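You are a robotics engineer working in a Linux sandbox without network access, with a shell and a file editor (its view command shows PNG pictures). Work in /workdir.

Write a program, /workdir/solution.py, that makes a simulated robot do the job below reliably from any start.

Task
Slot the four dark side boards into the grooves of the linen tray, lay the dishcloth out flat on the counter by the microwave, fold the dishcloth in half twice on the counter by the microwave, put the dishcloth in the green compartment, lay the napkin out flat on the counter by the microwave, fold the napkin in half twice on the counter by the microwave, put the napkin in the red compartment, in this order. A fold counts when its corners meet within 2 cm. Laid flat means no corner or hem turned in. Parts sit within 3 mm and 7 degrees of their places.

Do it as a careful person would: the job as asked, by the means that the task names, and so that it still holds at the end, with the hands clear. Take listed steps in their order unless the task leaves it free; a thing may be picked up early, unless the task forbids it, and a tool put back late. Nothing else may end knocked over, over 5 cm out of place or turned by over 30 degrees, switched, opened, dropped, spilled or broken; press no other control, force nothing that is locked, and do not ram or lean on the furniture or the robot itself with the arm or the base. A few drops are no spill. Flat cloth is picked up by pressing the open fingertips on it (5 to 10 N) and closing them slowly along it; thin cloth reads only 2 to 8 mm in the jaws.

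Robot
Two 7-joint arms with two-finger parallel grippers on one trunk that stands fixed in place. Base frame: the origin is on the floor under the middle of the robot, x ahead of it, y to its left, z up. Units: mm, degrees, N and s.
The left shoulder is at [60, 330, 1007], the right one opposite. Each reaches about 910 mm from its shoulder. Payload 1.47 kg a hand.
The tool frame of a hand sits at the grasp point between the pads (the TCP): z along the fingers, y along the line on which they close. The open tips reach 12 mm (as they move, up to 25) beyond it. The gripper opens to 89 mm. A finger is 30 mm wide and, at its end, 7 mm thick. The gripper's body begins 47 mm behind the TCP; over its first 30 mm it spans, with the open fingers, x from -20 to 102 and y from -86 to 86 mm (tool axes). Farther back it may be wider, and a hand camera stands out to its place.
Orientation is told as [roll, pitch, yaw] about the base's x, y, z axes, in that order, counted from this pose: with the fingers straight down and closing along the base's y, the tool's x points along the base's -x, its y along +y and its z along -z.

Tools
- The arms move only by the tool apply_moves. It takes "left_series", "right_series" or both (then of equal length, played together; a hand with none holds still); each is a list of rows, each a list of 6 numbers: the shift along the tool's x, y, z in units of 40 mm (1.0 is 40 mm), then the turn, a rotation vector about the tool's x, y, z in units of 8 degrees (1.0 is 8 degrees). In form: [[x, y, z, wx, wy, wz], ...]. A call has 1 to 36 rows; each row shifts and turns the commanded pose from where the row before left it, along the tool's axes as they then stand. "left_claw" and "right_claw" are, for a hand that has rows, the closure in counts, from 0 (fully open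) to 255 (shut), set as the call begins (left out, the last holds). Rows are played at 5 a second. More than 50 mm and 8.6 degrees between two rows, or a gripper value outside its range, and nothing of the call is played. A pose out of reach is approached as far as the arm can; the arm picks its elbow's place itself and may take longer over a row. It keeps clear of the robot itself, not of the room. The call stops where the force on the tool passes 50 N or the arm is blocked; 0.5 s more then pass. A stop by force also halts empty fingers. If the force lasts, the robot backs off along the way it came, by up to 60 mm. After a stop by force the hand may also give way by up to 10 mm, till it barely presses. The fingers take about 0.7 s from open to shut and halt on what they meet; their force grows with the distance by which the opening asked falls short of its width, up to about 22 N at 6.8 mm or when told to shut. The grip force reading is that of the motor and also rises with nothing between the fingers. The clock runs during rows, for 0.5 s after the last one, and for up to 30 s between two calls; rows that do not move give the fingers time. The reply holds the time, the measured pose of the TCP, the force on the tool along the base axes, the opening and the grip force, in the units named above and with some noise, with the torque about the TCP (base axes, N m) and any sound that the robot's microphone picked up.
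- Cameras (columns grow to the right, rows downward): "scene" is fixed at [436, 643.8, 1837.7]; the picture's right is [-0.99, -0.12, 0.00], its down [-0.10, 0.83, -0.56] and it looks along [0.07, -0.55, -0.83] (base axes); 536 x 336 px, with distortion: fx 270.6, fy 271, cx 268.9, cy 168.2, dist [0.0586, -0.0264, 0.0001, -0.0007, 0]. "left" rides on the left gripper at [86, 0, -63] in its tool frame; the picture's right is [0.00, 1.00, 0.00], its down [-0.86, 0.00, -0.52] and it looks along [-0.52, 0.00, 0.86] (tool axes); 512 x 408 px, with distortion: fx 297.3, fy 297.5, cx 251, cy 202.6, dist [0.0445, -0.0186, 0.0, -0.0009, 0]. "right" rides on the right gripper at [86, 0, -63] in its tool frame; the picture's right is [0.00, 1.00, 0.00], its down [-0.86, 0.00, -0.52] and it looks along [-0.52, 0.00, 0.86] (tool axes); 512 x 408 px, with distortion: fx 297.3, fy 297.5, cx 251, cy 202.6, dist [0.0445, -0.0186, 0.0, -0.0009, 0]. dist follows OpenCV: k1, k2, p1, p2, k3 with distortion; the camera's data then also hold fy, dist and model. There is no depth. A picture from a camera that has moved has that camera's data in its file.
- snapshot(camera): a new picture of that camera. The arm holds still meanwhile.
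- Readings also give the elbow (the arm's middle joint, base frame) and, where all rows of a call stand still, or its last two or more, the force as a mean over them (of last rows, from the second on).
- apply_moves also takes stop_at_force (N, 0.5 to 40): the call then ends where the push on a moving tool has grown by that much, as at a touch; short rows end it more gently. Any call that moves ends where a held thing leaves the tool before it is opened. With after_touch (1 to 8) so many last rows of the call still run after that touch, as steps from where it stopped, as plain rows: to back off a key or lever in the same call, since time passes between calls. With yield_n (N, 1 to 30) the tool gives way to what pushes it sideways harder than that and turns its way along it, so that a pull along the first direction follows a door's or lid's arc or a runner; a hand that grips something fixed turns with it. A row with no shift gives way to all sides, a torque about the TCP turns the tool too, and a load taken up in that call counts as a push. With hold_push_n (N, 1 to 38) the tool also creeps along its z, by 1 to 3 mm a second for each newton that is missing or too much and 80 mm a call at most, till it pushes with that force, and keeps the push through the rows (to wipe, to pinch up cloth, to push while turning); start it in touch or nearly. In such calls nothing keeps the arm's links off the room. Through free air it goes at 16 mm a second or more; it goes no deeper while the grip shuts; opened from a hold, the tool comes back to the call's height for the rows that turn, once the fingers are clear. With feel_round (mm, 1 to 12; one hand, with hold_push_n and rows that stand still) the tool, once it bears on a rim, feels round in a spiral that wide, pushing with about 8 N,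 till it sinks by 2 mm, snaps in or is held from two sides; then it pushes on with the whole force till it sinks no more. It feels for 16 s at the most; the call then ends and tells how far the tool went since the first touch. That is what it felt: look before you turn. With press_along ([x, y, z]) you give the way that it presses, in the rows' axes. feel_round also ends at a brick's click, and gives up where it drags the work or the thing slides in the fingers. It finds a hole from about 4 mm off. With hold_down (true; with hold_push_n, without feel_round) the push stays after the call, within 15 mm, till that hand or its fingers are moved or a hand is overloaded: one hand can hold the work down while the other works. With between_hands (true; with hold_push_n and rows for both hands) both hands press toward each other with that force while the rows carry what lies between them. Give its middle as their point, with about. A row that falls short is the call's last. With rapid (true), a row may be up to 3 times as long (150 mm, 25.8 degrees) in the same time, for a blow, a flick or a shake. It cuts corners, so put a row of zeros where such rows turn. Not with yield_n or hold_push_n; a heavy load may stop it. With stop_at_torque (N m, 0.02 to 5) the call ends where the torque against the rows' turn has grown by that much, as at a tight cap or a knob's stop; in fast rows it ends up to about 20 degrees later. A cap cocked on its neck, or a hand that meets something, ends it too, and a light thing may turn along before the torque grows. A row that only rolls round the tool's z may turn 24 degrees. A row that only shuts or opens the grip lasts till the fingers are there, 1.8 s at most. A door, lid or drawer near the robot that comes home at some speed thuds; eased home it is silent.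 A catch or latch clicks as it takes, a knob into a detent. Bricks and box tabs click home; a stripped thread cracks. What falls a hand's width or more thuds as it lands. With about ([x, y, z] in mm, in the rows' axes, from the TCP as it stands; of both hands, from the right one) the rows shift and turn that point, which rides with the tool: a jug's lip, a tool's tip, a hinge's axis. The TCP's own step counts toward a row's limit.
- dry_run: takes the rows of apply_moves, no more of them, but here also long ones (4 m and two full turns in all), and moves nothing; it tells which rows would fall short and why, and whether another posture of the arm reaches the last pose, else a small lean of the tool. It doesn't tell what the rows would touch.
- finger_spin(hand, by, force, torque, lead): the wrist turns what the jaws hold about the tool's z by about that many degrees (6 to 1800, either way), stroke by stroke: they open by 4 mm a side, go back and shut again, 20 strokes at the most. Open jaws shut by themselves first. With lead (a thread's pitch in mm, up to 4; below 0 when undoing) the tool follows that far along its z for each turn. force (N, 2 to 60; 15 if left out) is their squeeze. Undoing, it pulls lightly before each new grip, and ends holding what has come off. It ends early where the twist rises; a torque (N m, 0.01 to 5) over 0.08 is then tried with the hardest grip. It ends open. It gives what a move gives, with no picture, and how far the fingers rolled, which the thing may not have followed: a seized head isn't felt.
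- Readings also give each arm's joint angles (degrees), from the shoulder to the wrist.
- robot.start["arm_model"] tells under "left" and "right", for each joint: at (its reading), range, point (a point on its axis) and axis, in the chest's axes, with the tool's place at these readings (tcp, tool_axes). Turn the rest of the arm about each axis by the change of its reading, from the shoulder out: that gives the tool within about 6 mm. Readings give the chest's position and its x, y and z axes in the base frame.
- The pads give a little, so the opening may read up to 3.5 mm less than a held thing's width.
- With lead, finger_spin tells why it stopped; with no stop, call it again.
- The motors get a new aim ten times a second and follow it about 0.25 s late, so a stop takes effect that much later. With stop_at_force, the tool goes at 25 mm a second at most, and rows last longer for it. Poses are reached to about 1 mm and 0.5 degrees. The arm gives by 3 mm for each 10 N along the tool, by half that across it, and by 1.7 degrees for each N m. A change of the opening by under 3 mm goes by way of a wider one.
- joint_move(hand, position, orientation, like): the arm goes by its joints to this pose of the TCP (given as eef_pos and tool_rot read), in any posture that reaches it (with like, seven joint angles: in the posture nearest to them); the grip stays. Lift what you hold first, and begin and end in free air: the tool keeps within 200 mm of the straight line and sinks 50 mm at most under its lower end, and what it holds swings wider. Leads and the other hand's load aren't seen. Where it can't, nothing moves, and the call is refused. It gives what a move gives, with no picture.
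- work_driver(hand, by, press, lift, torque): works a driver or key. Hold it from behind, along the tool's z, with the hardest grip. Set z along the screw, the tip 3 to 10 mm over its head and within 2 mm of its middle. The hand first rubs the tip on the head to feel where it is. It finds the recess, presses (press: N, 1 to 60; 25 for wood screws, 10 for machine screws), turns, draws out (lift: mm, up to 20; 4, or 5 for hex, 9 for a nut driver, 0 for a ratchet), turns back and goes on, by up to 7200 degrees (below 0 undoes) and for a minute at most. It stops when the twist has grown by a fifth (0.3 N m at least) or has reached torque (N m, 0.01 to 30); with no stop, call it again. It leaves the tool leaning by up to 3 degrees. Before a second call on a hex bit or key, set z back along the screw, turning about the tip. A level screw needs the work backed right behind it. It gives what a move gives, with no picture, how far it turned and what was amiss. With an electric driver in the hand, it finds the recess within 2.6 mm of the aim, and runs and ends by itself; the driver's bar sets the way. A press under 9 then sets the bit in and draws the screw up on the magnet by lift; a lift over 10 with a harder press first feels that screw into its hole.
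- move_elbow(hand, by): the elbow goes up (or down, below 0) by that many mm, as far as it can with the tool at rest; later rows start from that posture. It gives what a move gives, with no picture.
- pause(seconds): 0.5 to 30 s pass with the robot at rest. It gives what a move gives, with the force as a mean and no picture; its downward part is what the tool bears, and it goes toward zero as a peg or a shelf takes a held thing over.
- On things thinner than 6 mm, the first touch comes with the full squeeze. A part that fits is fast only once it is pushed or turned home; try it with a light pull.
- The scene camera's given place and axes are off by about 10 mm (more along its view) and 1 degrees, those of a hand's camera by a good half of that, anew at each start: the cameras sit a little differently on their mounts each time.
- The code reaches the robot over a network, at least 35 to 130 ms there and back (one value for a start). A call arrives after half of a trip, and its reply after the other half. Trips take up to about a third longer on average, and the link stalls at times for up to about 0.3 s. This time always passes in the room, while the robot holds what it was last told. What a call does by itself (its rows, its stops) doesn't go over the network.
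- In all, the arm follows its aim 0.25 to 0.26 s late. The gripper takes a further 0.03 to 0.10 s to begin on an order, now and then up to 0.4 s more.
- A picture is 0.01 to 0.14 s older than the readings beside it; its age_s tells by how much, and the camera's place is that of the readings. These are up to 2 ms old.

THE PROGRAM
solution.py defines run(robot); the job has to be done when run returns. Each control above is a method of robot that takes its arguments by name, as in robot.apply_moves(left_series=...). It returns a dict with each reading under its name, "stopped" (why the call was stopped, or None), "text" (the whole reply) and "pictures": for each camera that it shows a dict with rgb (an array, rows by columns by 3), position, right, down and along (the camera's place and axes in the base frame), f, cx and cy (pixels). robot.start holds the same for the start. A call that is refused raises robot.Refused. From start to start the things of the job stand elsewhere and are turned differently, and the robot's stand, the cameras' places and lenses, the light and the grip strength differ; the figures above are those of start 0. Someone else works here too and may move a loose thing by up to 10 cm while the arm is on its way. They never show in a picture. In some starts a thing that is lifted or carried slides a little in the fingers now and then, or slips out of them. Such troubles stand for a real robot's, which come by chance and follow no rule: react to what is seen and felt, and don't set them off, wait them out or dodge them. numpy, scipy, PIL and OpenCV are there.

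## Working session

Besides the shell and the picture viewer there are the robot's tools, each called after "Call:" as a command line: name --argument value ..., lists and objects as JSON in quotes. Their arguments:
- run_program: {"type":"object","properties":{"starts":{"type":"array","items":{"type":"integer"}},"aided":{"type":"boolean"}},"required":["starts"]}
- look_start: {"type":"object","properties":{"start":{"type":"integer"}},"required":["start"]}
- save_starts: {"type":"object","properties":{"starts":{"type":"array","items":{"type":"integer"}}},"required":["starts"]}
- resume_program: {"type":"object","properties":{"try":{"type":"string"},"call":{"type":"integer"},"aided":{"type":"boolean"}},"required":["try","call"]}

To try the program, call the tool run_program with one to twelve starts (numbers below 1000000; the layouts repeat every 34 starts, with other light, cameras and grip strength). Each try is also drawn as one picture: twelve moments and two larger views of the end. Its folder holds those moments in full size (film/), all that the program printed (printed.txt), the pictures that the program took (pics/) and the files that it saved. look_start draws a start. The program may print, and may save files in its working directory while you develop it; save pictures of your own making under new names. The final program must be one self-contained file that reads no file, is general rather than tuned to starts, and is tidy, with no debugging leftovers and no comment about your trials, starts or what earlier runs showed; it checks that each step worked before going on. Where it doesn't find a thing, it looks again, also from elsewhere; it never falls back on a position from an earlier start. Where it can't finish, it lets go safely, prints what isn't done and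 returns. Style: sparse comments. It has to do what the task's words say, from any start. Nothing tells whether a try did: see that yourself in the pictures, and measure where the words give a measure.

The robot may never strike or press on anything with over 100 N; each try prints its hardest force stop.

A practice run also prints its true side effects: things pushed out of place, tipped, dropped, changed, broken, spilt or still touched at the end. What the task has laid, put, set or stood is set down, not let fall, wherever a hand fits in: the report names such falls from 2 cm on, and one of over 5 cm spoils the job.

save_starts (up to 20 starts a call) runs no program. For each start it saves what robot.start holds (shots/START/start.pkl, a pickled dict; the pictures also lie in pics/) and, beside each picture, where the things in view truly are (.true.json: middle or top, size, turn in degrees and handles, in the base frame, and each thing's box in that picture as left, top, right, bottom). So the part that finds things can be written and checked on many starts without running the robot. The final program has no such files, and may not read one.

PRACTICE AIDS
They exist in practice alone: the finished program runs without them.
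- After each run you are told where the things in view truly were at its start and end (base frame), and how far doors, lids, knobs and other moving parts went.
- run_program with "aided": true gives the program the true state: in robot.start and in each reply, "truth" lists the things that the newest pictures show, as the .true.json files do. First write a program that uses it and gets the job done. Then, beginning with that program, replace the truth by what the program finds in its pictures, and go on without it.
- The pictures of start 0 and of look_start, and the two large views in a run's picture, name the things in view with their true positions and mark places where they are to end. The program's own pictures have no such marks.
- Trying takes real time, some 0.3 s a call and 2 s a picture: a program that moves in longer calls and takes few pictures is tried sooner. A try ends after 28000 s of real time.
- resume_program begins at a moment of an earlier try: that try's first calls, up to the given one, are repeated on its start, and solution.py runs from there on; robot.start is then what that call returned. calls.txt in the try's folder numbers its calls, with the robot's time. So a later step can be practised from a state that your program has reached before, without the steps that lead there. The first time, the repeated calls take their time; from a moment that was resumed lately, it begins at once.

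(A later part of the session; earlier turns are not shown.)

```bash
cd /workdir && cat parts/a_core.py parts/b_tray.py parts/e_counter.py parts/f_survey.py
```

```text
"""Build the linen tray, then flatten, fold and stow the dishcloth and the napkin."""
import contextlib
import itertools

import cv2
import numpy as np
from scipy import ndimage
from scipy.optimize import least_squares
from scipy.spatial.transform import Rotation
from scipy.special import expit

HANDS = ("left", "right")
SIDE = {"left": 1, "right": -1}
OTHER = {"left": "right", "right": "left"}
FINGERS_DOWN = np.diag([-1.0, 1.0, -1.0])
OPEN = 88.7
TIP = 24.5
WRIST_BACK, WRIST_ASIDE, ARM_SPAN = 247.0, 76.0, 636.0

DISC_GAP, DISC_RADIUS, TRAY_FLOOR = 194.0, 30.0, 16.0
BOARD_LENGTH, BOARD_THICK, BOARD_HEIGHT, BOARD_TOP = 180.0, 6.0, 54.0, 59.0
TRAY_HALF = np.array([102.0, 203.0])
CLOTH_SIDES = {"green": 284.0, "red": 296.0}
CLOTH_SIDE, BITE, OVERHANG = 290.0, 33.0, 23.0
GROOVES = [(95, -98, 90), (95, 98, 90), (-2, 194, 0), (-2, -194, 0)]


class Failure(Exception):
    """A step that cannot be completed."""


class Mishap(Exception):
    """A move that went wrong and can be tried again."""


def unit(v):
    return np.asarray(v, float) / max(np.linalg.norm(v), 1e-9)


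def heading(degrees):
    return np.array([np.cos(np.radians(degrees)), np.sin(np.radians(degrees))])


def bearing(v):
    return np.degrees(np.arctan2(v[1], v[0]))


def nearest(angle, to, period=360):
    return to + (angle - to + period / 2) % period - period / 2


def pose(xy, z, yaw, lean=(0, 0)):
    """TCP place, unwrapped yaw, and the level direction in which the fingers lean (degrees)."""
    return np.array([xy[0], xy[1], z, yaw, lean[0], lean[1]], float)


def shifted(p, xy=(0, 0), z=0.0):
    return p + pose(xy, z, 0)


def lean_matrix(lean):
    return Rotation.from_rotvec([lean[1], -lean[0], 0], degrees=True).as_matrix()


def axes(p):
    return lean_matrix(p[4:]) @ Rotation.from_euler("z", p[3], degrees=True).as_matrix() @ FINGERS_DOWN


def pose_of(place, frame, near_yaw):
    z = frame[:, 2]
    lean = np.degrees(np.arctan2(np.hypot(z[0], z[1]), -z[2])) * unit(z[:2])
    spin = lean_matrix(lean).T @ frame @ FINGERS_DOWN
    return pose(place, place[2], nearest(bearing(spin[:, 0]), near_yaw), lean)


def row_between(a, b):
    frame = axes(a)
    turn = Rotation.from_matrix(frame.T @ axes(b)).as_rotvec(degrees=True)
    return np.r_[frame.T @ (b[:3] - a[:3]) / 40, turn / 8].tolist()


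class View:
    """A picture with its camera; mount corrects the given place and axes, in the camera's frame."""

    def __init__(self, picture, mount=(0,) * 6):
        self.picture = picture
        self.rgb = picture["rgb"]
        given = Rotation.from_matrix(np.array([picture[k] for k in ("right", "down", "along")]).T)
        self.origin = np.array(picture["position"]) + given.apply(mount[:3])
        self.frame = (given * Rotation.from_rotvec(mount[3:], degrees=True)).as_matrix()
        self.lens = np.array([[picture["f"], 0, picture["cx"]],
                              [0, picture.get("fy", picture["f"]), picture["cy"]], [0, 0, 1]])
        self.dist = np.array(picture.get("dist", np.zeros(5)), float)

    def rays(self, pixels):
        flat = cv2.undistortPoints(np.asarray(pixels, float).reshape(-1, 1, 2), self.lens, self.dist)[:, 0]
        return np.c_[flat, np.ones(len(flat))] @ self.frame.T

    def on_level(self, pixels, z):
        rays = self.rays(pixels)
        return self.origin[:2] + rays[:, :2] * ((z - self.origin[2]) / np.minimum(rays[:, 2:], -1e-3))

    def project(self, points):
        local = (np.asarray(points, float) - self.origin) @ self.frame
        depth = np.maximum(local[..., 2], 1e-3)
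        x, y = local[..., 0] / depth, local[..., 1] / depth
        r = np.minimum(x * x + y * y, 2.0)
        k1, k2, p1, p2, k3 = self.dist
        gain = 1 + r * (k1 + r * (k2 + r * k3))
        x, y = np.clip(x, -3, 3), np.clip(y, -3, 3)
        u = x * gain + 2 * p1 * x * y + p2 * (r + 2 * x * x)
        v = y * gain + 2 * p2 * x * y + p1 * (r + 2 * y * y)
        return np.stack([u, v], -1) * np.diag(self.lens)[:2] + self.lens[:2, 2]

    def sample(self, image, xy, z, outside=0):
        """Values of an image at the level places xy (rows by columns by 2)."""
        pixels = self.project(np.dstack([xy, np.broadcast_to(z, xy.shape[:2])])).astype(np.float32)
        return cv2.remap(image, pixels, None, cv2.INTER_LINEAR, borderValue=outside)

    def tints(self):
        """Log ratios of red and of blue to green."""
        light = np.log(cv2.GaussianBlur(self.rgb.astype(np.float32), (0, 0), 0.6) + 6)
        return light[..., 0] - light[..., 1], light[..., 2] - light[..., 1]


class Arms:
    """Moves the hands through absolute poses and keeps the latest readings."""

    def __init__(self, robot):
        self.robot = robot
        self.reading = robot.start
        self.mount = {hand: np.zeros(6) for hand in HANDS}
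        chest = np.array(robot.start["chest position"])
        self.shoulder = {hand: chest + robot.start["arm_model"][hand]["point"][0] for hand in HANDS}
        self.aim = {hand: self.measured(hand) for hand in HANDS}
        self.opening = {hand: self.width(hand) for hand in HANDS}

    def measured(self, hand):
        place = self.reading[hand + "_eef_pos"]
        turn = Rotation.from_euler("xyz", self.reading[hand + "_tool_rot"], degrees=True)
        wound = SIDE[hand] * (self.reading[hand + "_joint angles"][6] + 180)
        return pose_of(place, turn.as_matrix() @ FINGERS_DOWN, bearing(self.outward(hand, place)) + wound)

    def width(self, hand):
        return self.reading[hand + "_grip_width"]

    def force(self, hand):
        return np.array(self.reading[hand + "_force"])

    def span(self, hand, p):
        """Distance from the shoulder to the wrist that the pose needs."""
        z = axes(p)[:, 2]
        arm = p[:3] - WRIST_BACK * z - self.shoulder[hand]
        return np.hypot(arm @ z, np.linalg.norm(arm - (arm @ z) * z) - WRIST_ASIDE)

    def outward(self, hand, xy):
        return unit(xy[:2] - self.shoulder[hand][:2])

    def reaching(self, hand, p, way=None, most=70):
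        """The pose with the least added lean that brings it within reach."""
        if self.span(hand, p) <= ARM_SPAN:
            return p
        way = self.outward(hand, p) if way is None else way
        options = [p + pose((0, 0), 0, 0, way * lean) for lean in range(max(0, int(most - np.linalg.norm(p[4:]))) + 1)]
        return min(options, key=lambda q: max(self.span(hand, q), ARM_SPAN))

    def move(self, paths, step=100, turn=22, grip=None, rest=0, **options):
        """Play the hands' waypoints together; returns why it stopped early, or None."""
        paths = {hand: [self.reaching(hand, p) for p in np.atleast_2d(path)] for hand, path in paths.items()}
        tracks = {hand: [self.aim[hand]] for hand in paths}
        for leg in range(max(map(len, paths.values()))):
            goals = {hand: path[min(leg, len(path) - 1)] for hand, path in paths.items()}
            gaps = np.array([goals[hand] - tracks[hand][-1] for hand in paths])
            shift = np.linalg.norm(gaps[:, :3], axis=1).max() / (step[leg] if np.ndim(step) else step)
            swing = (np.abs(gaps[:, 3]) + np.linalg.norm(gaps[:, 4:], axis=1)).max() / turn
            count = int(np.ceil(max(shift, swing, 0.5)))
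            for hand in paths:
                tracks[hand] += list(np.linspace(tracks[hand][-1], goals[hand], count + 1)[1:])
        for hand, track in tracks.items():
            track += [track[-1]] * rest
            if grip is not None:
                self.opening[hand] = grip
                options[hand + "_claw"] = int(np.clip(round(255 * (1 - grip / OPEN)), 0, 255))
        done, rows = 0, len(track) - 1
        while done < rows:
            parts = {hand: [self.aim[hand]] + track[done + 1:done + 37] for hand, track in tracks.items()}
            stopped = self.play(parts, options)
            if not stopped:
                done += 36
            elif "left the tool" in stopped and all(self.opening[hand] for hand in parts):
                done += max(1, np.argmin(sum(np.linalg.norm(part[1:] - self.aim[hand], axis=1)
                                             for hand, part in parts.items())))
            else:
                return stopped
        return None

    def play(self, tracks, options):
        series = {hand + "_series": [row_between(a, b) for a, b in zip(track, track[1:])]
                  for hand, track in tracks.items()}
        rows = np.concatenate(list(series.values()))
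        if np.linalg.norm(rows[:, :3], axis=1).max() > 1.24 or np.linalg.norm(rows[:, 3:], axis=1).max() > 1.06:
            series["rapid"] = True
        try:
            self.reading = self.robot.apply_moves(**series, **options)
        except self.robot.Refused as refusal:
            log("STOP", refusal)  #D
            return str(refusal)
        stopped = self.reading["stopped"]
        for hand, track in tracks.items():
            now = self.measured(hand)
            gap = np.linalg.norm(now - track[-1]) - 1.2 * np.linalg.norm(self.force(hand))
            if gap > 12 and not self.reading["stopped"]: say(self, hand, "SHORT %s" % track[-1].round().tolist())  #D
            self.aim[hand] = now if gap > 12 or self.reading["stopped"] else track[-1]
            if gap > 30 and not stopped:
                stopped = "the %s hand fell short" % hand
        if stopped and "as was asked" not in stopped: log("STOP", self.reading["clock"], stopped)  #D
        return stopped

    def grip(self, hands, opening, rest=0):
        return self.move({hand: self.aim[hand] for hand in hands}, grip=opening, rest=rest)

    def untwist(self, hand):
        """Bring an elbow that has wandered sideways back over the arm."""
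        joints = self.reading[hand + "_joint angles"]
        if abs(joints[2]) > 30 or joints[5] < 0:
            with contextlib.suppress(self.robot.Refused):
                self.reading = self.robot.joint_move(
                    hand=hand, position=self.reading[hand + "_eef_pos"], orientation=self.reading[hand + "_tool_rot"],
                    like=[0, 0, 0, 90, 0, 90, joints[6]])
                self.aim[hand] = self.measured(hand)
            say(self, hand, "untwisted %s" % [round(q) for q in joints])  #D

    def settle(self, hand, goal, point, within=0.3):
        """Nudge the hand until a point that rides with it is level with where the goal would put it."""
        local = axes(goal).T @ (point - goal[:3])
        for _ in range(4):
            now = self.measured(hand)
            gap = (point - now[:3] - axes(now) @ local)[:2]
            if np.linalg.norm(gap) < within:
                break
            self.move({hand: shifted(self.aim[hand], gap)})

    def look(self, camera):
        return dbg_look(self, camera)  #D
        return View(self.robot.snapshot(camera=camera)["pictures"][camera], self.mount[camera])

    def viewpoint(self, hand, target, distance, yaw, lean, right=0.0, down=-0.15):
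        """A reachable pose that shows the target above the fingers in the hand's picture."""
        start = View(self.robot.start["pictures"][hand])
        turn = Rotation.from_euler("xyz", self.robot.start[hand + "_tool_rot"], degrees=True)
        tool = turn.as_matrix() @ FINGERS_DOWN
        sight = tool.T @ (start.origin - self.robot.start[hand + "_eef_pos"]
                          + distance * start.frame @ unit([right, down, 1]))
        options = []
        for extra in range(0, 41, 2):
            p = pose((0, 0), 0, yaw, lean + extra * self.outward(hand, target))
            p[:3] = target - axes(p) @ sight
            options.append(p)
        return min(options, key=lambda q: max(self.span(hand, q), ARM_SPAN - 15))


def sharp_edge(view, points, normals, reach):
    """Slide pixels along their normals to where the colour is halfway between its two sides."""
    offsets = np.linspace(-reach, reach, 21)
    taps = (points[:, None] + offsets[:, None] * normals[:, None]).astype(np.float32)
    profile = cv2.remap(view.rgb.astype(np.float32), taps, None, cv2.INTER_LINEAR)
    inner, outer = profile[:, :2].mean(1, keepdims=True), profile[:, -2:].mean(1, keepdims=True)
    share = ((profile - inner) * (outer - inner)).sum(2) / (((outer - inner) ** 2).sum(2) + 1e-6)
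    beyond = np.clip(2 * share - 0.5, 0, 1).sum(1)
    return points + normals * ((len(offsets) / 2 - beyond) * (offsets[1] - offsets[0]))[:, None]


def disc_outlines(view):
    """Outlines of the round green and red marks that lie on light wood."""
    red, blue = view.tints()
    wood = (red > 0.05) & (red < 0.55) & (blue < -0.18)
    found = {"green": [], "red": []}
    for colour, level in (("green", -0.12 - red), ("red", red - 0.66), ("red", red - 0.42)):
        fine = cv2.resize(level, None, fx=3, fy=3, interpolation=cv2.INTER_LINEAR) > 0
        for contour in cv2.findContours(fine.astype(np.uint8), cv2.RETR_LIST, cv2.CHAIN_APPROX_NONE)[0]:
            if len(contour) < 40:
                continue
            outline = (contour[:, 0] - 1) / 3.0
            centre, size, angle = cv2.fitEllipse(outline.astype(np.float32))
            if not min(size) > max(3, 0.3 * max(size)):
                continue
            frame = np.array([heading(angle), heading(angle + 90)])
            roundness = np.abs(np.linalg.norm(2 * (outline - centre) @ frame.T / size, axis=1) - 1).max()
            spokes = heading(np.arange(0, 360, 10)).T * size / 2 @ frame
            ring = np.rint(centre + spokes * (1.05 + 7 / min(size))).astype(int)
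            inside = (ring >= 0).all() and (ring < red.shape[::-1]).all()
            if roundness < 0.02 + 3 / min(size) and inside and wood[ring[:, 1], ring[:, 0]].mean() > 0.7:
                normals = spokes / np.linalg.norm(spokes, axis=1, keepdims=True)
                found[colour].append(sharp_edge(view, centre + spokes, normals, min(4, min(size) / 3)))
    return found


def locate_marks(view):
    """Rough places of the two marks from one picture, by their known size and spacing."""
    found = disc_outlines(view)
    for outlines in itertools.product(found["green"], found["red"]):
        rims = [view.on_level(outline, view.origin[2] - 1) - view.origin[:2] for outline in outlines]
        circles = [cv2.minEnclosingCircle((1000 * rim).astype(np.float32)) for rim in rims]
        centres = np.array([centre for centre, _ in circles]) / 1000
        drop = DISC_GAP / np.linalg.norm(centres[1] - centres[0])
        if all(abs(radius / 1000 * drop / DISC_RADIUS - 1) < 0.25 for _, radius in circles):
            return view.origin + drop * np.c_[centres, [-1, -1]]
    return None


class Frame:
    """A level frame."""

    def __init__(self, x, y, z, yaw):
        self.xy, self.z, self.yaw = np.array([x, y]), z, yaw

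    def place(self, x, y):
        return self.xy + x * heading(self.yaw) + y * heading(self.yaw + 90)

    def local(self, xy):
        return (xy - self.xy) @ np.array([heading(self.yaw), heading(self.yaw + 90)]).T


class Tray(Frame):
    """The tray's frame: midway between the marks, y toward the red one, z on its floor."""

    @classmethod
    def from_marks(cls, marks):
        return cls(*marks.mean(0), bearing(marks[1] - marks[0]) - 90)

    def mark(self, colour):
        return self.place(0, DISC_GAP / 2 * (1 if colour == "red" else -1))

    def sightings(self, view):
        """The marks that the picture shows about where they are expected."""
        seen = {}
        for colour, outlines in disc_outlines(view).items():
            for outline in outlines:
                rim = view.on_level(outline, self.z)
                radius = np.linalg.norm(rim - rim.mean(0), axis=1).mean()
                if np.linalg.norm(rim.mean(0) - self.mark(colour)) < 120 and abs(radius - DISC_RADIUS) < 8:
                    seen[colour] = (view.picture, colour, outline)
        return list(seen.values())


def fit_tray(sightings, tray, mount, free_mount):
    """Fit the tray, and with free_mount the camera's mount and the tray's height, to the marks' outlines."""
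    def unpack(v):
        return Tray(v[0], v[1], v[5] if free_mount else tray.z, v[2]), (v[6:] if free_mount else mount)

    def misfit(v):
        guess, seat = unpack(v)
        errors = [seat * [0.1, 0.1, 0.1, 1, 1, 1], [0.05 * (guess.yaw - tray.yaw)]]
        for picture, colour, outline in sightings:
            rim = View(picture, seat).on_level(outline, guess.z)
            errors.append(np.linalg.norm(rim - guess.mark(colour), axis=1) - v[3 + (colour == "red")])
        return np.concatenate(errors)

    first = [*tray.xy, tray.yaw, DISC_RADIUS, DISC_RADIUS] + ([tray.z, *mount] if free_mount else [])
    fit = least_squares(misfit, first)
    return (*unpack(fit.x), np.sqrt(np.mean(fit.fun[7:] ** 2)))


def counter_edge(view, z, origin, yaw, depths, stations):
    """A point and the inward bearing of the straight edge where the light counter begins, going toward yaw."""
    light = np.log(view.rgb.astype(np.float32).mean(2) + 10)
    cloth = np.maximum(cloth_dye(view, "green"), cloth_dye(view, "red")) > 0
    light[cv2.dilate(cv2.erode(cloth.astype(np.uint8), disc(1)), disc(6)) > 0] = np.nan
    edges = []
    for turn in yaw + np.arange(-15.0, 15.1):
        strip = view.sample(light, level_grid(origin, turn, depths, stations), z, np.nan)
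        step = np.nan_to_num(np.tanh(2 * (strip[4:] - strip[:-4]))).mean(1)
        edges.append((step.max(), origin + depths[step.argmax() + 2] * heading(turn), turn))
    strength, point, turn = max(edges, key=lambda edge: edge[0])
    log("  edge", float(strength), point, turn)  #D
    return (point, turn) if strength > 0.2 else None


class Workplace:
    """The arms, and what has been measured of the tray and the counter."""

    def __init__(self, robot):
        self.arms = Arms(robot)
        self.tray = None
        self.counter = None
        self.table = None
        self.left_edge = None

    def rest_pose(self, hand):
        shoulder = self.arms.shoulder[hand]
        return pose(shoulder[:2] + [400, 60 * SIDE[hand]], shoulder[2] + 170, 180 * SIDE[hand])

    def survey(self):
        """Find the tray, and calibrate each hand's camera on its marks."""
        arms = self.arms
        for camera in ("scene", "left", "right"):
            marks = locate_marks(View(arms.robot.start["pictures"][camera]))
            if marks is not None:
                self.tray = Tray.from_marks(marks)
        arms.move({hand: self.rest_pose(hand) for hand in HANDS})
        if self.tray is None:
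            self.tray = Tray.from_marks(self.search_tray("right"))
        self.calibrate("left")
        floor = self.tray.z
        arms.move({"left": self.rest_pose("left")})
        self.calibrate("right")
        self.counter = (floor + self.tray.z) / 2 - TRAY_FLOOR

    def search_tray(self, hand):
        arms = self.arms
        for x, y in itertools.product((450, 520), (180, 300, 60)):
            place = arms.shoulder[hand] + [x, -y * SIDE[hand], 260]
            arms.move({hand: arms.reaching(hand, pose(place, place[2], 180 * SIDE[hand], (20, 0)))})
            marks = locate_marks(arms.look(hand))
            if marks is not None:
                return marks
        raise Failure("the linen tray was not found")

    def calibrate(self, hand):
        arms = self.arms
        stations = [(400, 180, 30, 0.0, -0.2), (330, 100, 15, 0.0, 0.05), (330, 150, 10, 0.3, -0.2),
                    (200, 180, 25, 0.0, -0.05), (320, 200, 0, -0.3, -0.25), (330, 255, 15, 0.0, 0.05)]
        for _ in range(3):
            sightings = []
            for distance, yaw, lean, right, down in stations:
                middle = np.r_[self.tray.xy, self.tray.z]
                lean = lean * arms.outward(hand, middle)
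                arms.move({hand: arms.viewpoint(hand, middle, distance, yaw * SIDE[hand], lean, right, down)}, rest=1)
                sightings += self.tray.sightings(arms.look(hand))
            if len(sightings) >= 8:
                tray, mount, misfit = fit_tray(sightings, self.tray, np.zeros(6), True)
                log("calib", hand, len(sightings), tray.xy, tray.z, tray.yaw, mount, misfit)  #D
                if misfit < 0.5:
                    self.tray, arms.mount[hand] = tray, mount
                    return
            self.tray = Tray.from_marks(self.search_tray(hand))
        raise Failure("the %s camera could not be calibrated" % hand)

    def relocate_tray(self, hand, bare_marks=2):
        arms, tray = self.arms, self.tray
        for shift in (0, 0, 40, -40):
            target = np.r_[tray.place(0, shift), tray.z]
            above = arms.viewpoint(hand, target, 260, 180 * SIDE[hand] + tray.yaw, 20 * heading(tray.yaw))
            arms.move({hand: above}, step=45, turn=14, rest=1)
            sightings = tray.sightings(arms.look(hand))
            if len(sightings) >= bare_marks:
                self.tray = fit_tray(sightings, tray, arms.mount[hand], False)[0]
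                log("tray", self.tray.xy, self.tray.yaw)  #D
                return
            tray = Tray.from_marks(self.search_tray(hand))
            tray.z = self.tray.z
        raise Failure("the linen tray was lost")

    def overlook(self, xy):
        """A picture of the counter around xy, with the right hand out of the way."""
        above = self.arms.viewpoint("left", np.r_[xy, self.counter], 470, 180, (22, 0))
        self.arms.move({"left": above, "right": self.rest_pose("right")}, grip=OPEN, rest=1)
        for hand in HANDS:
            self.arms.untwist(hand)
        return self.arms.look("left")

    def find_table(self):
        """The frame of the free counter: on its front edge, midway between the tray and its left edge."""
        tray = self.tray
        for x, y in ((80, 420), (0, 500), (-40, 350)):
            view = self.overlook(tray.place(x, y))
            front = counter_edge(view, self.counter, tray.place(0, y), tray.yaw,
                                 np.arange(-300.0, -20), np.arange(-150.0, 150, 2))
            side = front and counter_edge(view, self.counter, front[0], front[1] - 90,
                                          np.arange(y - 800.0, y - 500), np.arange(60.0, 260, 2))
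            if side:
                left = heading(front[1] + 90)
                self.left_edge = ((side[0] - tray.xy) @ left - TRAY_HALF[1]) / 2 + 9
                self.table = Frame(*(side[0] - self.left_edge * left), self.counter, front[1])
                return
        raise Failure("the counter's edges were not found")

    def inland(self, xy):
        """How far a place is from the counter's nearest edge."""
        x, y = self.table.local(xy)
        return min(x, self.left_edge - y)

    def tray_offset(self, view):
        """How far the marks in this picture lie from where they are expected; None if unseen."""
        gaps = []
        for _, colour, outline in self.tray.sightings(view):
            rim = view.on_level(outline, self.tray.z) - self.tray.mark(colour)
            gaps.append(np.linalg.lstsq(np.c_[2 * rim, np.ones(len(rim))], (rim ** 2).sum(1), rcond=None)[0][:2])
        return np.mean(gaps, axis=0) if gaps else None
```

```bash
cd /workdir && cat parts/c_boardsee.py parts/d_clothsee.py parts/g_boards.py
```

```text
def level_grid(centre, yaw, along, across):
    """Level places, rows running along the heading yaw and columns to its left."""
    return centre + along[:, None, None] * heading(yaw) + across[None, :, None] * heading(yaw + 90)


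def dark_wood(view):
    red, blue = view.tints()
    return (red > 0.25) & (red < 0.85) & (red + 0.55 * blue > 0.12) & (blue < -0.08)


def standing_boards(views, centre, z):
    """Top edges of boards: narrow brown stripes that all the views put at the same place at height z."""
    span = np.arange(-260.0, 260.0)
    tops = [(view, view.rgb[..., 0] * dark_wood(view).astype(np.float32)) for view in views]
    shade = np.min([view.sample(top, level_grid(centre, 0, span, span), z) for view, top in tops], axis=0)
    hits = []
    for yaw in np.arange(-90, 90, 1.0):
        taps = (level_grid(-span[0], yaw, span, span)[..., ::-1]).astype(np.float32)
        turned = cv2.blur(cv2.remap(shade, taps, None, cv2.INTER_LINEAR), (3, 1))
        flank = np.maximum(np.roll(turned, 6, 1), np.roll(turned, -6, 1))
        score = cv2.blur(np.clip((turned - flank) / (0.4 * turned + 12), 0, 1), (5, int(BOARD_LENGTH) - 1))
        peaks = np.argwhere((score > 0.45) & (score == cv2.dilate(score, np.ones((61, 15)))))
        hits += [(score[i, j], centre + span[i] * heading(yaw) + span[j] * heading(yaw + 90), yaw) for i, j in peaks]
    boards = []
    for score, middle, yaw in sorted(hits, key=lambda hit: -hit[0]):
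        if all(abs((middle - other) @ heading(turn + 90)) > 10 or np.linalg.norm(middle - other) > 120
               for other, turn in boards):
            boards.append((middle, yaw))
            log("  board", float(score), middle, yaw)  #D
    return boards


def board_close_up(view, middle, yaw, z):
    """Refine a top edge's middle from the half that lies under the camera; None if it isn't there."""
    across, light = np.arange(-12, 12.1, 0.25), np.log(view.rgb.astype(np.float32) + 20)
    half = int(BOARD_THICK / 2 / 0.25)
    stations, offsets = np.array([35.0, 53.0, 71.0]), []
    brown = dark_wood(view).astype(np.float32)
    for station in stations:
        grid = level_grid(middle, yaw, station + np.arange(-9, 9, 0.5), across)
        slope = ndimage.gaussian_filter1d(view.sample(light, grid, z).mean(0), 1.5, axis=0, order=1)
        edge = np.sqrt(np.linalg.norm(slope, axis=1))
        share = ndimage.uniform_filter1d(view.sample(brown, grid, z).mean(0), 2 * half - 6)
        offsets.append(across[np.argmax(np.roll(edge, half) * np.roll(edge, -half) * share * (np.abs(across) < 9))])
    middle = middle + np.median(offsets) * heading(yaw + 90)
    spine = view.sample(brown, level_grid(middle, yaw, np.arange(30.0, 65.0), np.zeros(1)), z)
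    if np.diff(np.sort(offsets)).min() > 1 or spine.mean() < 0.8:
        return None
    along = np.arange(-30, 25, 0.25)
    strip = view.sample(light, level_grid(middle, yaw, BOARD_LENGTH / 2 + along, np.arange(-1.5, 1.6, 0.5)), z)
    strip = ndimage.gaussian_filter1d(strip.mean(1), 1.5, axis=0)
    tint = strip[:, [0, 2]] - strip[:, [1]]
    beyond = np.linalg.norm(tint - np.median(tint[:40], axis=0), axis=1) > 0.13
    change = np.argmax(ndimage.binary_opening(beyond, np.ones(4)))
    if change < 20:
        return None
    edge = np.linalg.norm(np.gradient(strip, axis=0), axis=1)
    return middle + along[change - 8 + np.argmax(edge[change - 8:change + 3])] * heading(yaw)


def disc(radius):
    return cv2.getStructuringElement(cv2.MORPH_ELLIPSE, (2 * radius + 1, 2 * radius + 1))


def cross(a, b):
    return a[..., 0] * b[..., 1] - a[..., 1] * b[..., 0]


def bounding_corner(points, out, aside):
    """Where the outermost hems meet at the corner that lies toward out and aside."""
    near = points[np.linalg.norm(points - points[np.argmax(points @ (out + aside / 2))], axis=1) < 22]
    return (near @ out).max() * out + (near @ aside).max() * aside


class Corner:
    """A point of a cloth's outline, with the hems that leave it and how much it looks like a true corner."""

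    def __init__(self, outline, index, whiteness):
        self.index = index
        lines, self.runs = [], []
        for way in (1, -1):
            hem = outline[(index + way * np.arange(5, 400)) % len(outline)]
            middle = hem[:22].mean(0)
            along = np.linalg.svd(hem[:22] - middle)[2][0]
            along *= np.sign(along @ (middle - outline[index]))
            stray = np.abs(cross(along, hem - middle)) - 0.1 * np.arange(len(hem))
            lines.append((middle, along))
            self.runs.append(5 + np.argmax(stray > 1.5))
        (a, self.ahead), (b, self.behind) = lines
        self.angle = (bearing(self.behind) - bearing(self.ahead)) % 360
        self.inward = heading(bearing(self.ahead) + self.angle / 2)
        slant = cross(self.ahead, self.behind)
        self.xy = a + self.ahead * cross(b - a, self.behind) / slant if slant > 0.5 else outline[index]
        self.score = self.likeness(outline, whiteness(self.xy))

    def likeness(self, outline, whiteness):
        """The odds that it is one of the cloth's own corners: square, sharp, far out, and with little of the stripes."""
        x, y = np.mgrid[-24:51, -24:51]
        local = Frame(*self.xy, 0, bearing(self.inward) - 45).local(outline)
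        inside = cv2.fillPoly(np.zeros(x.shape, np.uint8), [np.rint(local + 24).astype(np.int32)], 1)
        misfit = (inside != (np.minimum(x, y) >= 0))[np.hypot(x, y) < 50].mean()
        blunt = min(np.linalg.norm(local, axis=1).min(), 8)
        return expit(2.8 - 0.7 * np.log(misfit + 0.01) - self.angle / 26 - 0.42 * blunt
                     + np.linalg.norm(local.mean(0)) / 68 - 2 * np.sqrt(whiteness))

    def hems(self, sense):
        """The way of its hem that runs counter-clockwise (sense 1) or clockwise, and the way from that hem inward."""
        along = bearing(self.inward) - sense * np.clip(self.angle / 2, 25, 45)
        return heading(along), heading(along + 90 * sense)


class Outline:
    """A cloth's silhouette on the counter, counter-clockwise in steps of about a millimetre."""

    def __init__(self, points, whole, stripes):
        self.points, self.whole, self.stripes = points, whole, stripes
        self.polygon = points.astype(np.float32)
        moments = cv2.moments(self.polygon)
        self.area = moments["m00"]
        self.centre = np.array([moments["m10"], moments["m01"]]) / self.area
        ahead, behind = np.roll(points, -16, 0) - points, np.roll(points, 16, 0) - points
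        angle = (bearing(behind.T) - bearing(ahead.T)) % 360
        tips = np.flatnonzero((angle < 150) & (angle == ndimage.minimum_filter1d(angle, 25, mode="wrap")))
        self.corners = sorted((Corner(points, i, self.whiteness) for i in tips), key=lambda corner: -corner.score)

    def whiteness(self, xy):
        """The stripes' share in a corner at xy, compared with their share in the whole."""
        return (np.linalg.norm(self.stripes - xy, axis=1) < 45).sum() / 1400 / (len(self.stripes) / self.area + 0.01)

    def hem(self, first, second):
        """How much the outline from one corner to the next looks like one whole side of the cloth."""
        count = (second.index - first.index) % len(self.points)
        steps = np.diff(np.roll(self.points, -first.index, 0)[5:max(count - 5, 40):12], axis=0)
        kink = np.abs(nearest(np.diff(bearing(steps.T)), 0)).max()
        return np.exp(-((count - CLOTH_SIDE + 14) / 30) ** 2 - (kink / 60) ** 4)

    def adjacent(self, first, second):
        """How likely two corners are to share a side: the circle on a diagonal would hold the whole cloth."""
        squares = sum(((self.points - corner.xy) ** 2).sum(1) for corner in (first, second))
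        if squares.max() > 2 * CLOTH_SIDE ** 2:
            return 1.0
        spans = [np.linalg.norm(third.xy - corner.xy) for corner in (first, second)
                 for third in self.corners if third.score > 0.3 and third not in (first, second)]
        return np.interp(max(spans) / np.linalg.norm(first.xy - second.xy), (0.9, 1.1), (0.12, 0.8)) if spans else 0.45

    def frame(self):
        """The corners of the smallest rectangle around it, counter-clockwise."""
        box = cv2.boxPoints(cv2.minAreaRect(self.polygon)).astype(float)
        return box[np.argsort(bearing((box - self.centre).T))]

    def tips(self, body=(1, 0)):
        """The outermost point toward each corner of its frame, beginning with the side opposite body."""
        box = self.frame()
        box = np.roll(box, -np.argmin((box + np.roll(box, -1, 0)) @ body), 0)
        ways = [unit(box[i] - box[i - 1]) + unit(box[i] - box[i - 3]) for i in range(4)]
        return np.array([self.points[np.argmax(self.points @ way)] for way in ways])

    def end(self, body):
        """The left and the right corner of the side opposite body."""
        tips = self.tips(body)
        way = unit(tips[2] + tips[3] - tips[0] - tips[1])
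        return [bounding_corner(self.points, -way, heading(bearing(way) + turn)) for turn in (90, -90)]

    def full_corners(self):
        """Where the corners would be if each side ran on as straight as its middle."""
        tips, lines = self.tips(), []
        for a, b in zip(np.roll(tips, 1, 0), tips):
            middle = self.points[np.linalg.norm(self.points - self.nearest((a + b) / 2), axis=1) < 75]
            lines.append((middle.mean(0), np.linalg.svd(middle - middle.mean(0), full_matrices=False)[2][0]))
        return [a + u * cross(b - a, v) / cross(u, v) for (a, u), (b, v) in zip(lines, lines[1:] + lines[:1])]

    def square(self, side, slack):
        """Whether it is the open cloth, with no corner or hem drawn in by more than slack."""
        tips = self.tips()
        diagonals = np.linalg.norm(tips[:2] - tips[2:], axis=1) / np.sqrt(2)
        if min(np.sqrt(self.area), *diagonals + 8) < side - 8 - slack:
            return False
        dent = max(cv2.pointPolygonTest(tips.astype(np.float32), tuple(point), True) for point in self.points)
        if slack > 20: log("  flat?", round(np.sqrt(self.area)), diagonals.round(), "dent", round(dent), [round(-self.depth(c)) for c in self.full_corners()])  #D
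        return dent < 8 + slack and min(map(self.depth, self.full_corners())) > -slack

    def flat(self, side):
        """Whether it is the open cloth, with no side shortened by a pleat."""
        tips = self.tips()
        return self.square(side, 15) and np.linalg.norm(tips - np.roll(tips, 1, 0), axis=1).min() > side - 25

    def fullness(self):
        return self.area / np.prod(cv2.minAreaRect(self.polygon)[1])

    def oblong(self, width, length):
        """Whether it is about that rectangle, of whose length some may hang out of sight."""
        sides = cv2.minAreaRect(self.polygon)[1]
        if self.fullness() > 0.8: log("  folded?", np.round(sides), self.fullness())  #D
        return self.fullness() > 0.85 and any(abs(a - width) < 25 and -50 < b - length < 25 for a, b in (sides, sides[::-1]))

    def nearest(self, xy):
        return self.points[np.argmin(np.linalg.norm(self.points - xy, axis=1))]

    def depth(self, xy):
        return cv2.pointPolygonTest(self.polygon, (float(xy[0]), float(xy[1])), True)


def cloth_dye(view, colour):
    """Positive where the picture has the cloth's colour."""
    red, blue = view.tints()
    dye = np.minimum(-0.2 - red, -0.08 - blue) if colour == "green" else np.minimum(red - 0.5, blue + 0.25)
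    dye[view.rgb.max(2) < 30] = -1
    return dye


def cloth_outlines(view, colour, grid, z):
    """Patches of the cloth's colour with its white stripes filled in, the largest first."""
    dyed = (view.sample(cloth_dye(view, colour), grid, z, -1) > 0).astype(np.uint8)
    mask = cv2.morphologyEx(cv2.morphologyEx(dyed, cv2.MORPH_OPEN, disc(1)), cv2.MORPH_CLOSE, disc(9))
    stripes = grid[cv2.erode(mask, disc(3)) > dyed]
    outlines = []
    for contour in cv2.findContours(mask, cv2.RETR_EXTERNAL, cv2.CHAIN_APPROX_NONE)[0]:
        if cv2.contourArea(contour) < 2000:
            continue
        points = ndimage.gaussian_filter1d(grid[contour[:, 0, 1], contour[:, 0, 0]], 1, axis=0, mode="wrap")
        if cross(points, np.roll(points, -1, 0)).sum() < 0:
            points = points[::-1]
        walked = np.r_[0, np.cumsum(np.linalg.norm(np.diff(points, axis=0), axis=1))]
        points = np.array([np.interp(np.arange(walked[-1]), walked, axis) for axis in points.T]).T
        pixels = view.project(np.c_[points, np.full(len(points), z)])
        whole = (pixels > 3).all() and (pixels < np.array(view.rgb.shape[1::-1]) - 4).all()
        outlines.append(Outline(points, whole, stripes))
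    return sorted(outlines, key=lambda outline: -outline.area)


class Joiner:
    """Moves the side boards from the rack into the tray's grooves with the right hand."""

    HAND = "right"
    LEAN, DIP, CARRY, GAPE, TOUCH = 20.0, 2.5, 72.0, 26.0, 27.7
    GRASP = np.array([6.0, 4.0])

    def __init__(self, place):
        self.place, self.arms = place, place.arms
        self.top = place.counter + BOARD_TOP
        self.depth = TRAY_FLOOR + BOARD_HEIGHT - BOARD_TOP
        self.grasp = self.GRASP.copy()
        self.waiting, self.disturbed = [], False

    def holding(self, middle, yaw, rise=0.0, dip=0.0):
        """The hand's pose with the held board's top edge at middle, raised, and dipped at its near end."""
        ahead = self.grasp[0] - np.radians(dip) * (BOARD_HEIGHT + self.grasp[1])
        return pose(middle + ahead * heading(yaw), self.top + self.grasp[1] + rise, yaw - 180,
                    (self.LEAN + dip) * heading(yaw))

    def has_board(self):
        return 2 < self.arms.width(self.HAND) < 8

    def find_boards(self):
        arms, tray = self.arms, self.place.tray
        for spot in ((0, -290), (90, -330), (0, -420), (140, -150)):
            centre, views = tray.place(*spot), []
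            for lean in (-10, 10):
                above = arms.viewpoint(self.HAND, np.r_[centre, self.top], 310, -180, (25, lean))
                arms.move({self.HAND: above}, grip=OPEN, rest=1)
                views.append(arms.look(self.HAND))
            boards = [(middle, yaw) for middle, yaw in standing_boards(views, centre, self.top)
                      if (np.abs(tray.local(middle)) > TRAY_HALF + 20).any()]
            if boards:
                return sorted(boards, key=lambda board: np.linalg.norm(board[0] - tray.xy))
        raise Failure("no standing side board was found")

    def fetch(self):
        arms, hand = self.arms, self.HAND
        for attempt in range(8):
            self.grasp = self.GRASP.copy()
            self.waiting = self.waiting or self.find_boards()
            middle, yaw = self.waiting.pop(attempt // 2 % len(self.waiting))
            ahead = middle + 15 * heading(yaw)
            arms.move({hand: [self.holding(ahead, yaw, self.CARRY), self.holding(ahead, yaw, 36)]},
                      step=[80, 30], grip=self.GAPE, rest=1)
            rough = middle  #D
            middle = board_close_up(arms.look(hand), middle, yaw, self.top)
            log("closeup", None if middle is None else middle - rough)  #D
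            if middle is not None and self.pick(middle, yaw):
                return
            arms.move({hand: shifted(arms.aim[hand], z=60)}, step=30, grip=self.GAPE)
            self.waiting = []
        raise Failure("a side board could not be picked up")

    def pick(self, middle, yaw, rise=0.0):
        arms, hand = self.arms, self.HAND
        self.grasp = self.GRASP.copy()
        arms.move({hand: [self.holding(middle, yaw, rise + 29), self.holding(middle, yaw, rise)]}, step=5, stop_at_force=5)
        if arms.measured(hand)[2] < self.top + rise + 14:
            arms.grip([hand], 0)
            now = arms.measured(hand)
            self.grasp = np.array([(now[:2] - middle) @ heading(yaw), now[2] - self.top - rise])
            arms.move({hand: [shifted(arms.aim[hand], z=z) for z in (16, self.CARRY)]}, step=[6, 30])
        self.disturbed |= not self.has_board()
        return self.has_board()

    def line_up(self, groove):
        """Measure the groove and the held board in one picture, with the board's end clear of the tray."""
        arms, hand = self.arms, self.HAND
        for _ in range(3):
            tray = self.place.tray
            middle, yaw = tray.place(*groove[:2]), tray.yaw + groove[2]
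            beyond = tray.place(groove[0] + 30, groove[1])
            arms.move({hand: self.holding(beyond, yaw, self.CARRY)}, step=45, turn=14, rest=1)
            if not self.has_board():
                raise Mishap("the board slipped out")
            view = arms.look(hand)
            offset = self.place.tray_offset(view)
            if offset is not None and np.linalg.norm(offset) < 2:
                now = arms.measured(hand)
                held = board_close_up(view, now[:2] - self.grasp[0] * heading(yaw), yaw, now[2] - self.grasp[1])
                log("offset", offset, "grasp", self.grasp, "inhand", None if held is None else np.array([heading(yaw), heading(yaw + 90)]) @ (now[:2] - held))  #D
                if held is not None:
                    self.grasp[0] = (now[:2] - held) @ heading(yaw)
                    offset += np.clip((now[:2] - held) @ heading(yaw + 90), -1, 1) * heading(yaw + 90)
                return middle + offset, yaw
            self.place.relocate_tray(hand)
        raise Failure("the linen tray keeps moving")

    def regrip(self, groove):
        """Stand the board on the tray's floor, aslant over its groove, and take a fresh hold of it."""
        arms, hand = self.arms, self.HAND
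        middle, yaw = self.line_up(groove)
        yaw += 2.5 * np.sign(groove[1])
        self.grasp[1] = self.GRASP[1]
        standing = self.holding(middle, yaw, self.depth)
        arms.move({hand: shifted(standing, z=55)})
        arms.move({hand: standing}, step=5, stop_at_force=3)
        arms.grip([hand], 10)
        arms.move({hand: standing}, step=3, stop_at_force=8)
        arms.grip([hand], 0)
        self.grasp[1] += arms.measured(hand)[2] - standing[2]
        say(arms, hand, "regripped")  #D
        arms.move({hand: shifted(standing, z=self.CARRY - self.depth)}, step=20)

    def slot(self, middle, yaw):
        """Dip the near corner into the groove, slide it to the groove's end, and lower the rest."""
        arms, hand = self.arms, self.HAND
        drop = np.radians(self.DIP) * (BOARD_LENGTH / 2 + self.grasp[0])

        def dipped(along, aside, corner_height):
            return self.holding(middle + along * heading(yaw) + aside * heading(yaw + 90), yaw,
                                self.depth + drop + corner_height, self.DIP)

        arms.move({hand: dipped(3, 0, 22)}, step=25)
        for aside in (0, 0.8, -0.8, 1.6, -1.6):
            corner = middle + (3 - BOARD_LENGTH / 2) * heading(yaw) + aside * heading(yaw + 90)
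            arms.aim[hand] = arms.measured(hand)
            if arms.move({hand: [dipped(3, aside, 6), dipped(3, aside, 2)]}, step=[5, 4], stop_at_force=3):
                raise Mishap("the board has slid in the fingers")
            arms.settle(hand, dipped(3, aside, 2), np.r_[corner, self.place.tray.z + 2], 0.45)
            arms.aim[hand] = dipped(3, aside, 2 + arms.measured(hand)[2] - dipped(3, aside, 2)[2])
            arms.move({hand: dipped(3, aside, -4.5)}, step=2, stop_at_force=2.5)
            say(arms, hand, "corner %s" % (arms.measured(hand) - dipped(3, 0, 0)).round(1))  #D
            if arms.measured(hand)[2] < dipped(3, aside, -1.4)[2]:
                break
        else:
            raise Mishap("the groove was not felt")
        for along in (-1.5, -3):
            arms.move({hand: dipped(along, aside, -4.5)}, step=2)
            say(arms, hand, "slid %s" % (arms.measured(hand) - dipped(0, 0, 0)).round(1))  #D
            level = self.holding(middle + (along + 1) * heading(yaw) + aside * heading(yaw + 90), yaw)
            arms.move({hand: [dipped(along, aside, -9.3), shifted(level, z=1.5), shifted(level, z=-3)]},
                      step=2, turn=1, stop_at_force=6)
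            say(arms, hand, "down %s" % (arms.measured(hand) - level).round(1))  #D
            if arms.measured(hand)[2] < level[2] + 4:
                break
        if not self.has_board():
            raise Mishap("the board slipped out")

    def press_home(self, middle, yaw):
        """Let go, and press on the top edge to feel that the board is home; else pick it up again."""
        arms, hand = self.arms, self.HAND
        arms.grip([hand], 18)
        home = pose(middle, self.top + self.TOUCH, yaw - 180, self.LEAN * heading(yaw))
        over = shifted(home, z=14)
        arms.move({hand: [shifted(arms.aim[hand], z=34), over]}, step=20)
        arms.move({hand: [over, over, shifted(home, z=-8)]}, step=3, grip=0, stop_at_force=4)
        proud = arms.measured(hand)[2] - home[2]
        say(arms, hand, "pressed %.1f" % proud)  #D
        arms.move({hand: shifted(over, z=14)})
        if proud > 2.2:
            arms.grip([hand], self.GAPE)
            self.pick(middle, yaw, proud)
        if not -3 < proud <= 2.2:
            raise Mishap("the board is not home")

    def fit(self, groove):
        for attempt in range(6):
            try:
                if not self.has_board():
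                    self.fetch()
                if attempt or self.disturbed:
                    self.regrip(groove)
                middle, yaw = self.line_up(groove)
                self.slot(middle, yaw)
                return self.press_home(middle, yaw)
            except Mishap as mishap:
                log("MISHAP", mishap)  #D
                self.disturbed |= not self.has_board()
                clear = self.arms.measured(self.HAND)
                clear[2] = self.top + self.CARRY + 10
                self.arms.move({self.HAND: clear}, step=20)
        raise Failure("a side board would not go into its groove")

    def build(self):
        for groove in GROOVES:
            self.fit(groove)
            self.place.relocate_tray(self.HAND)
```

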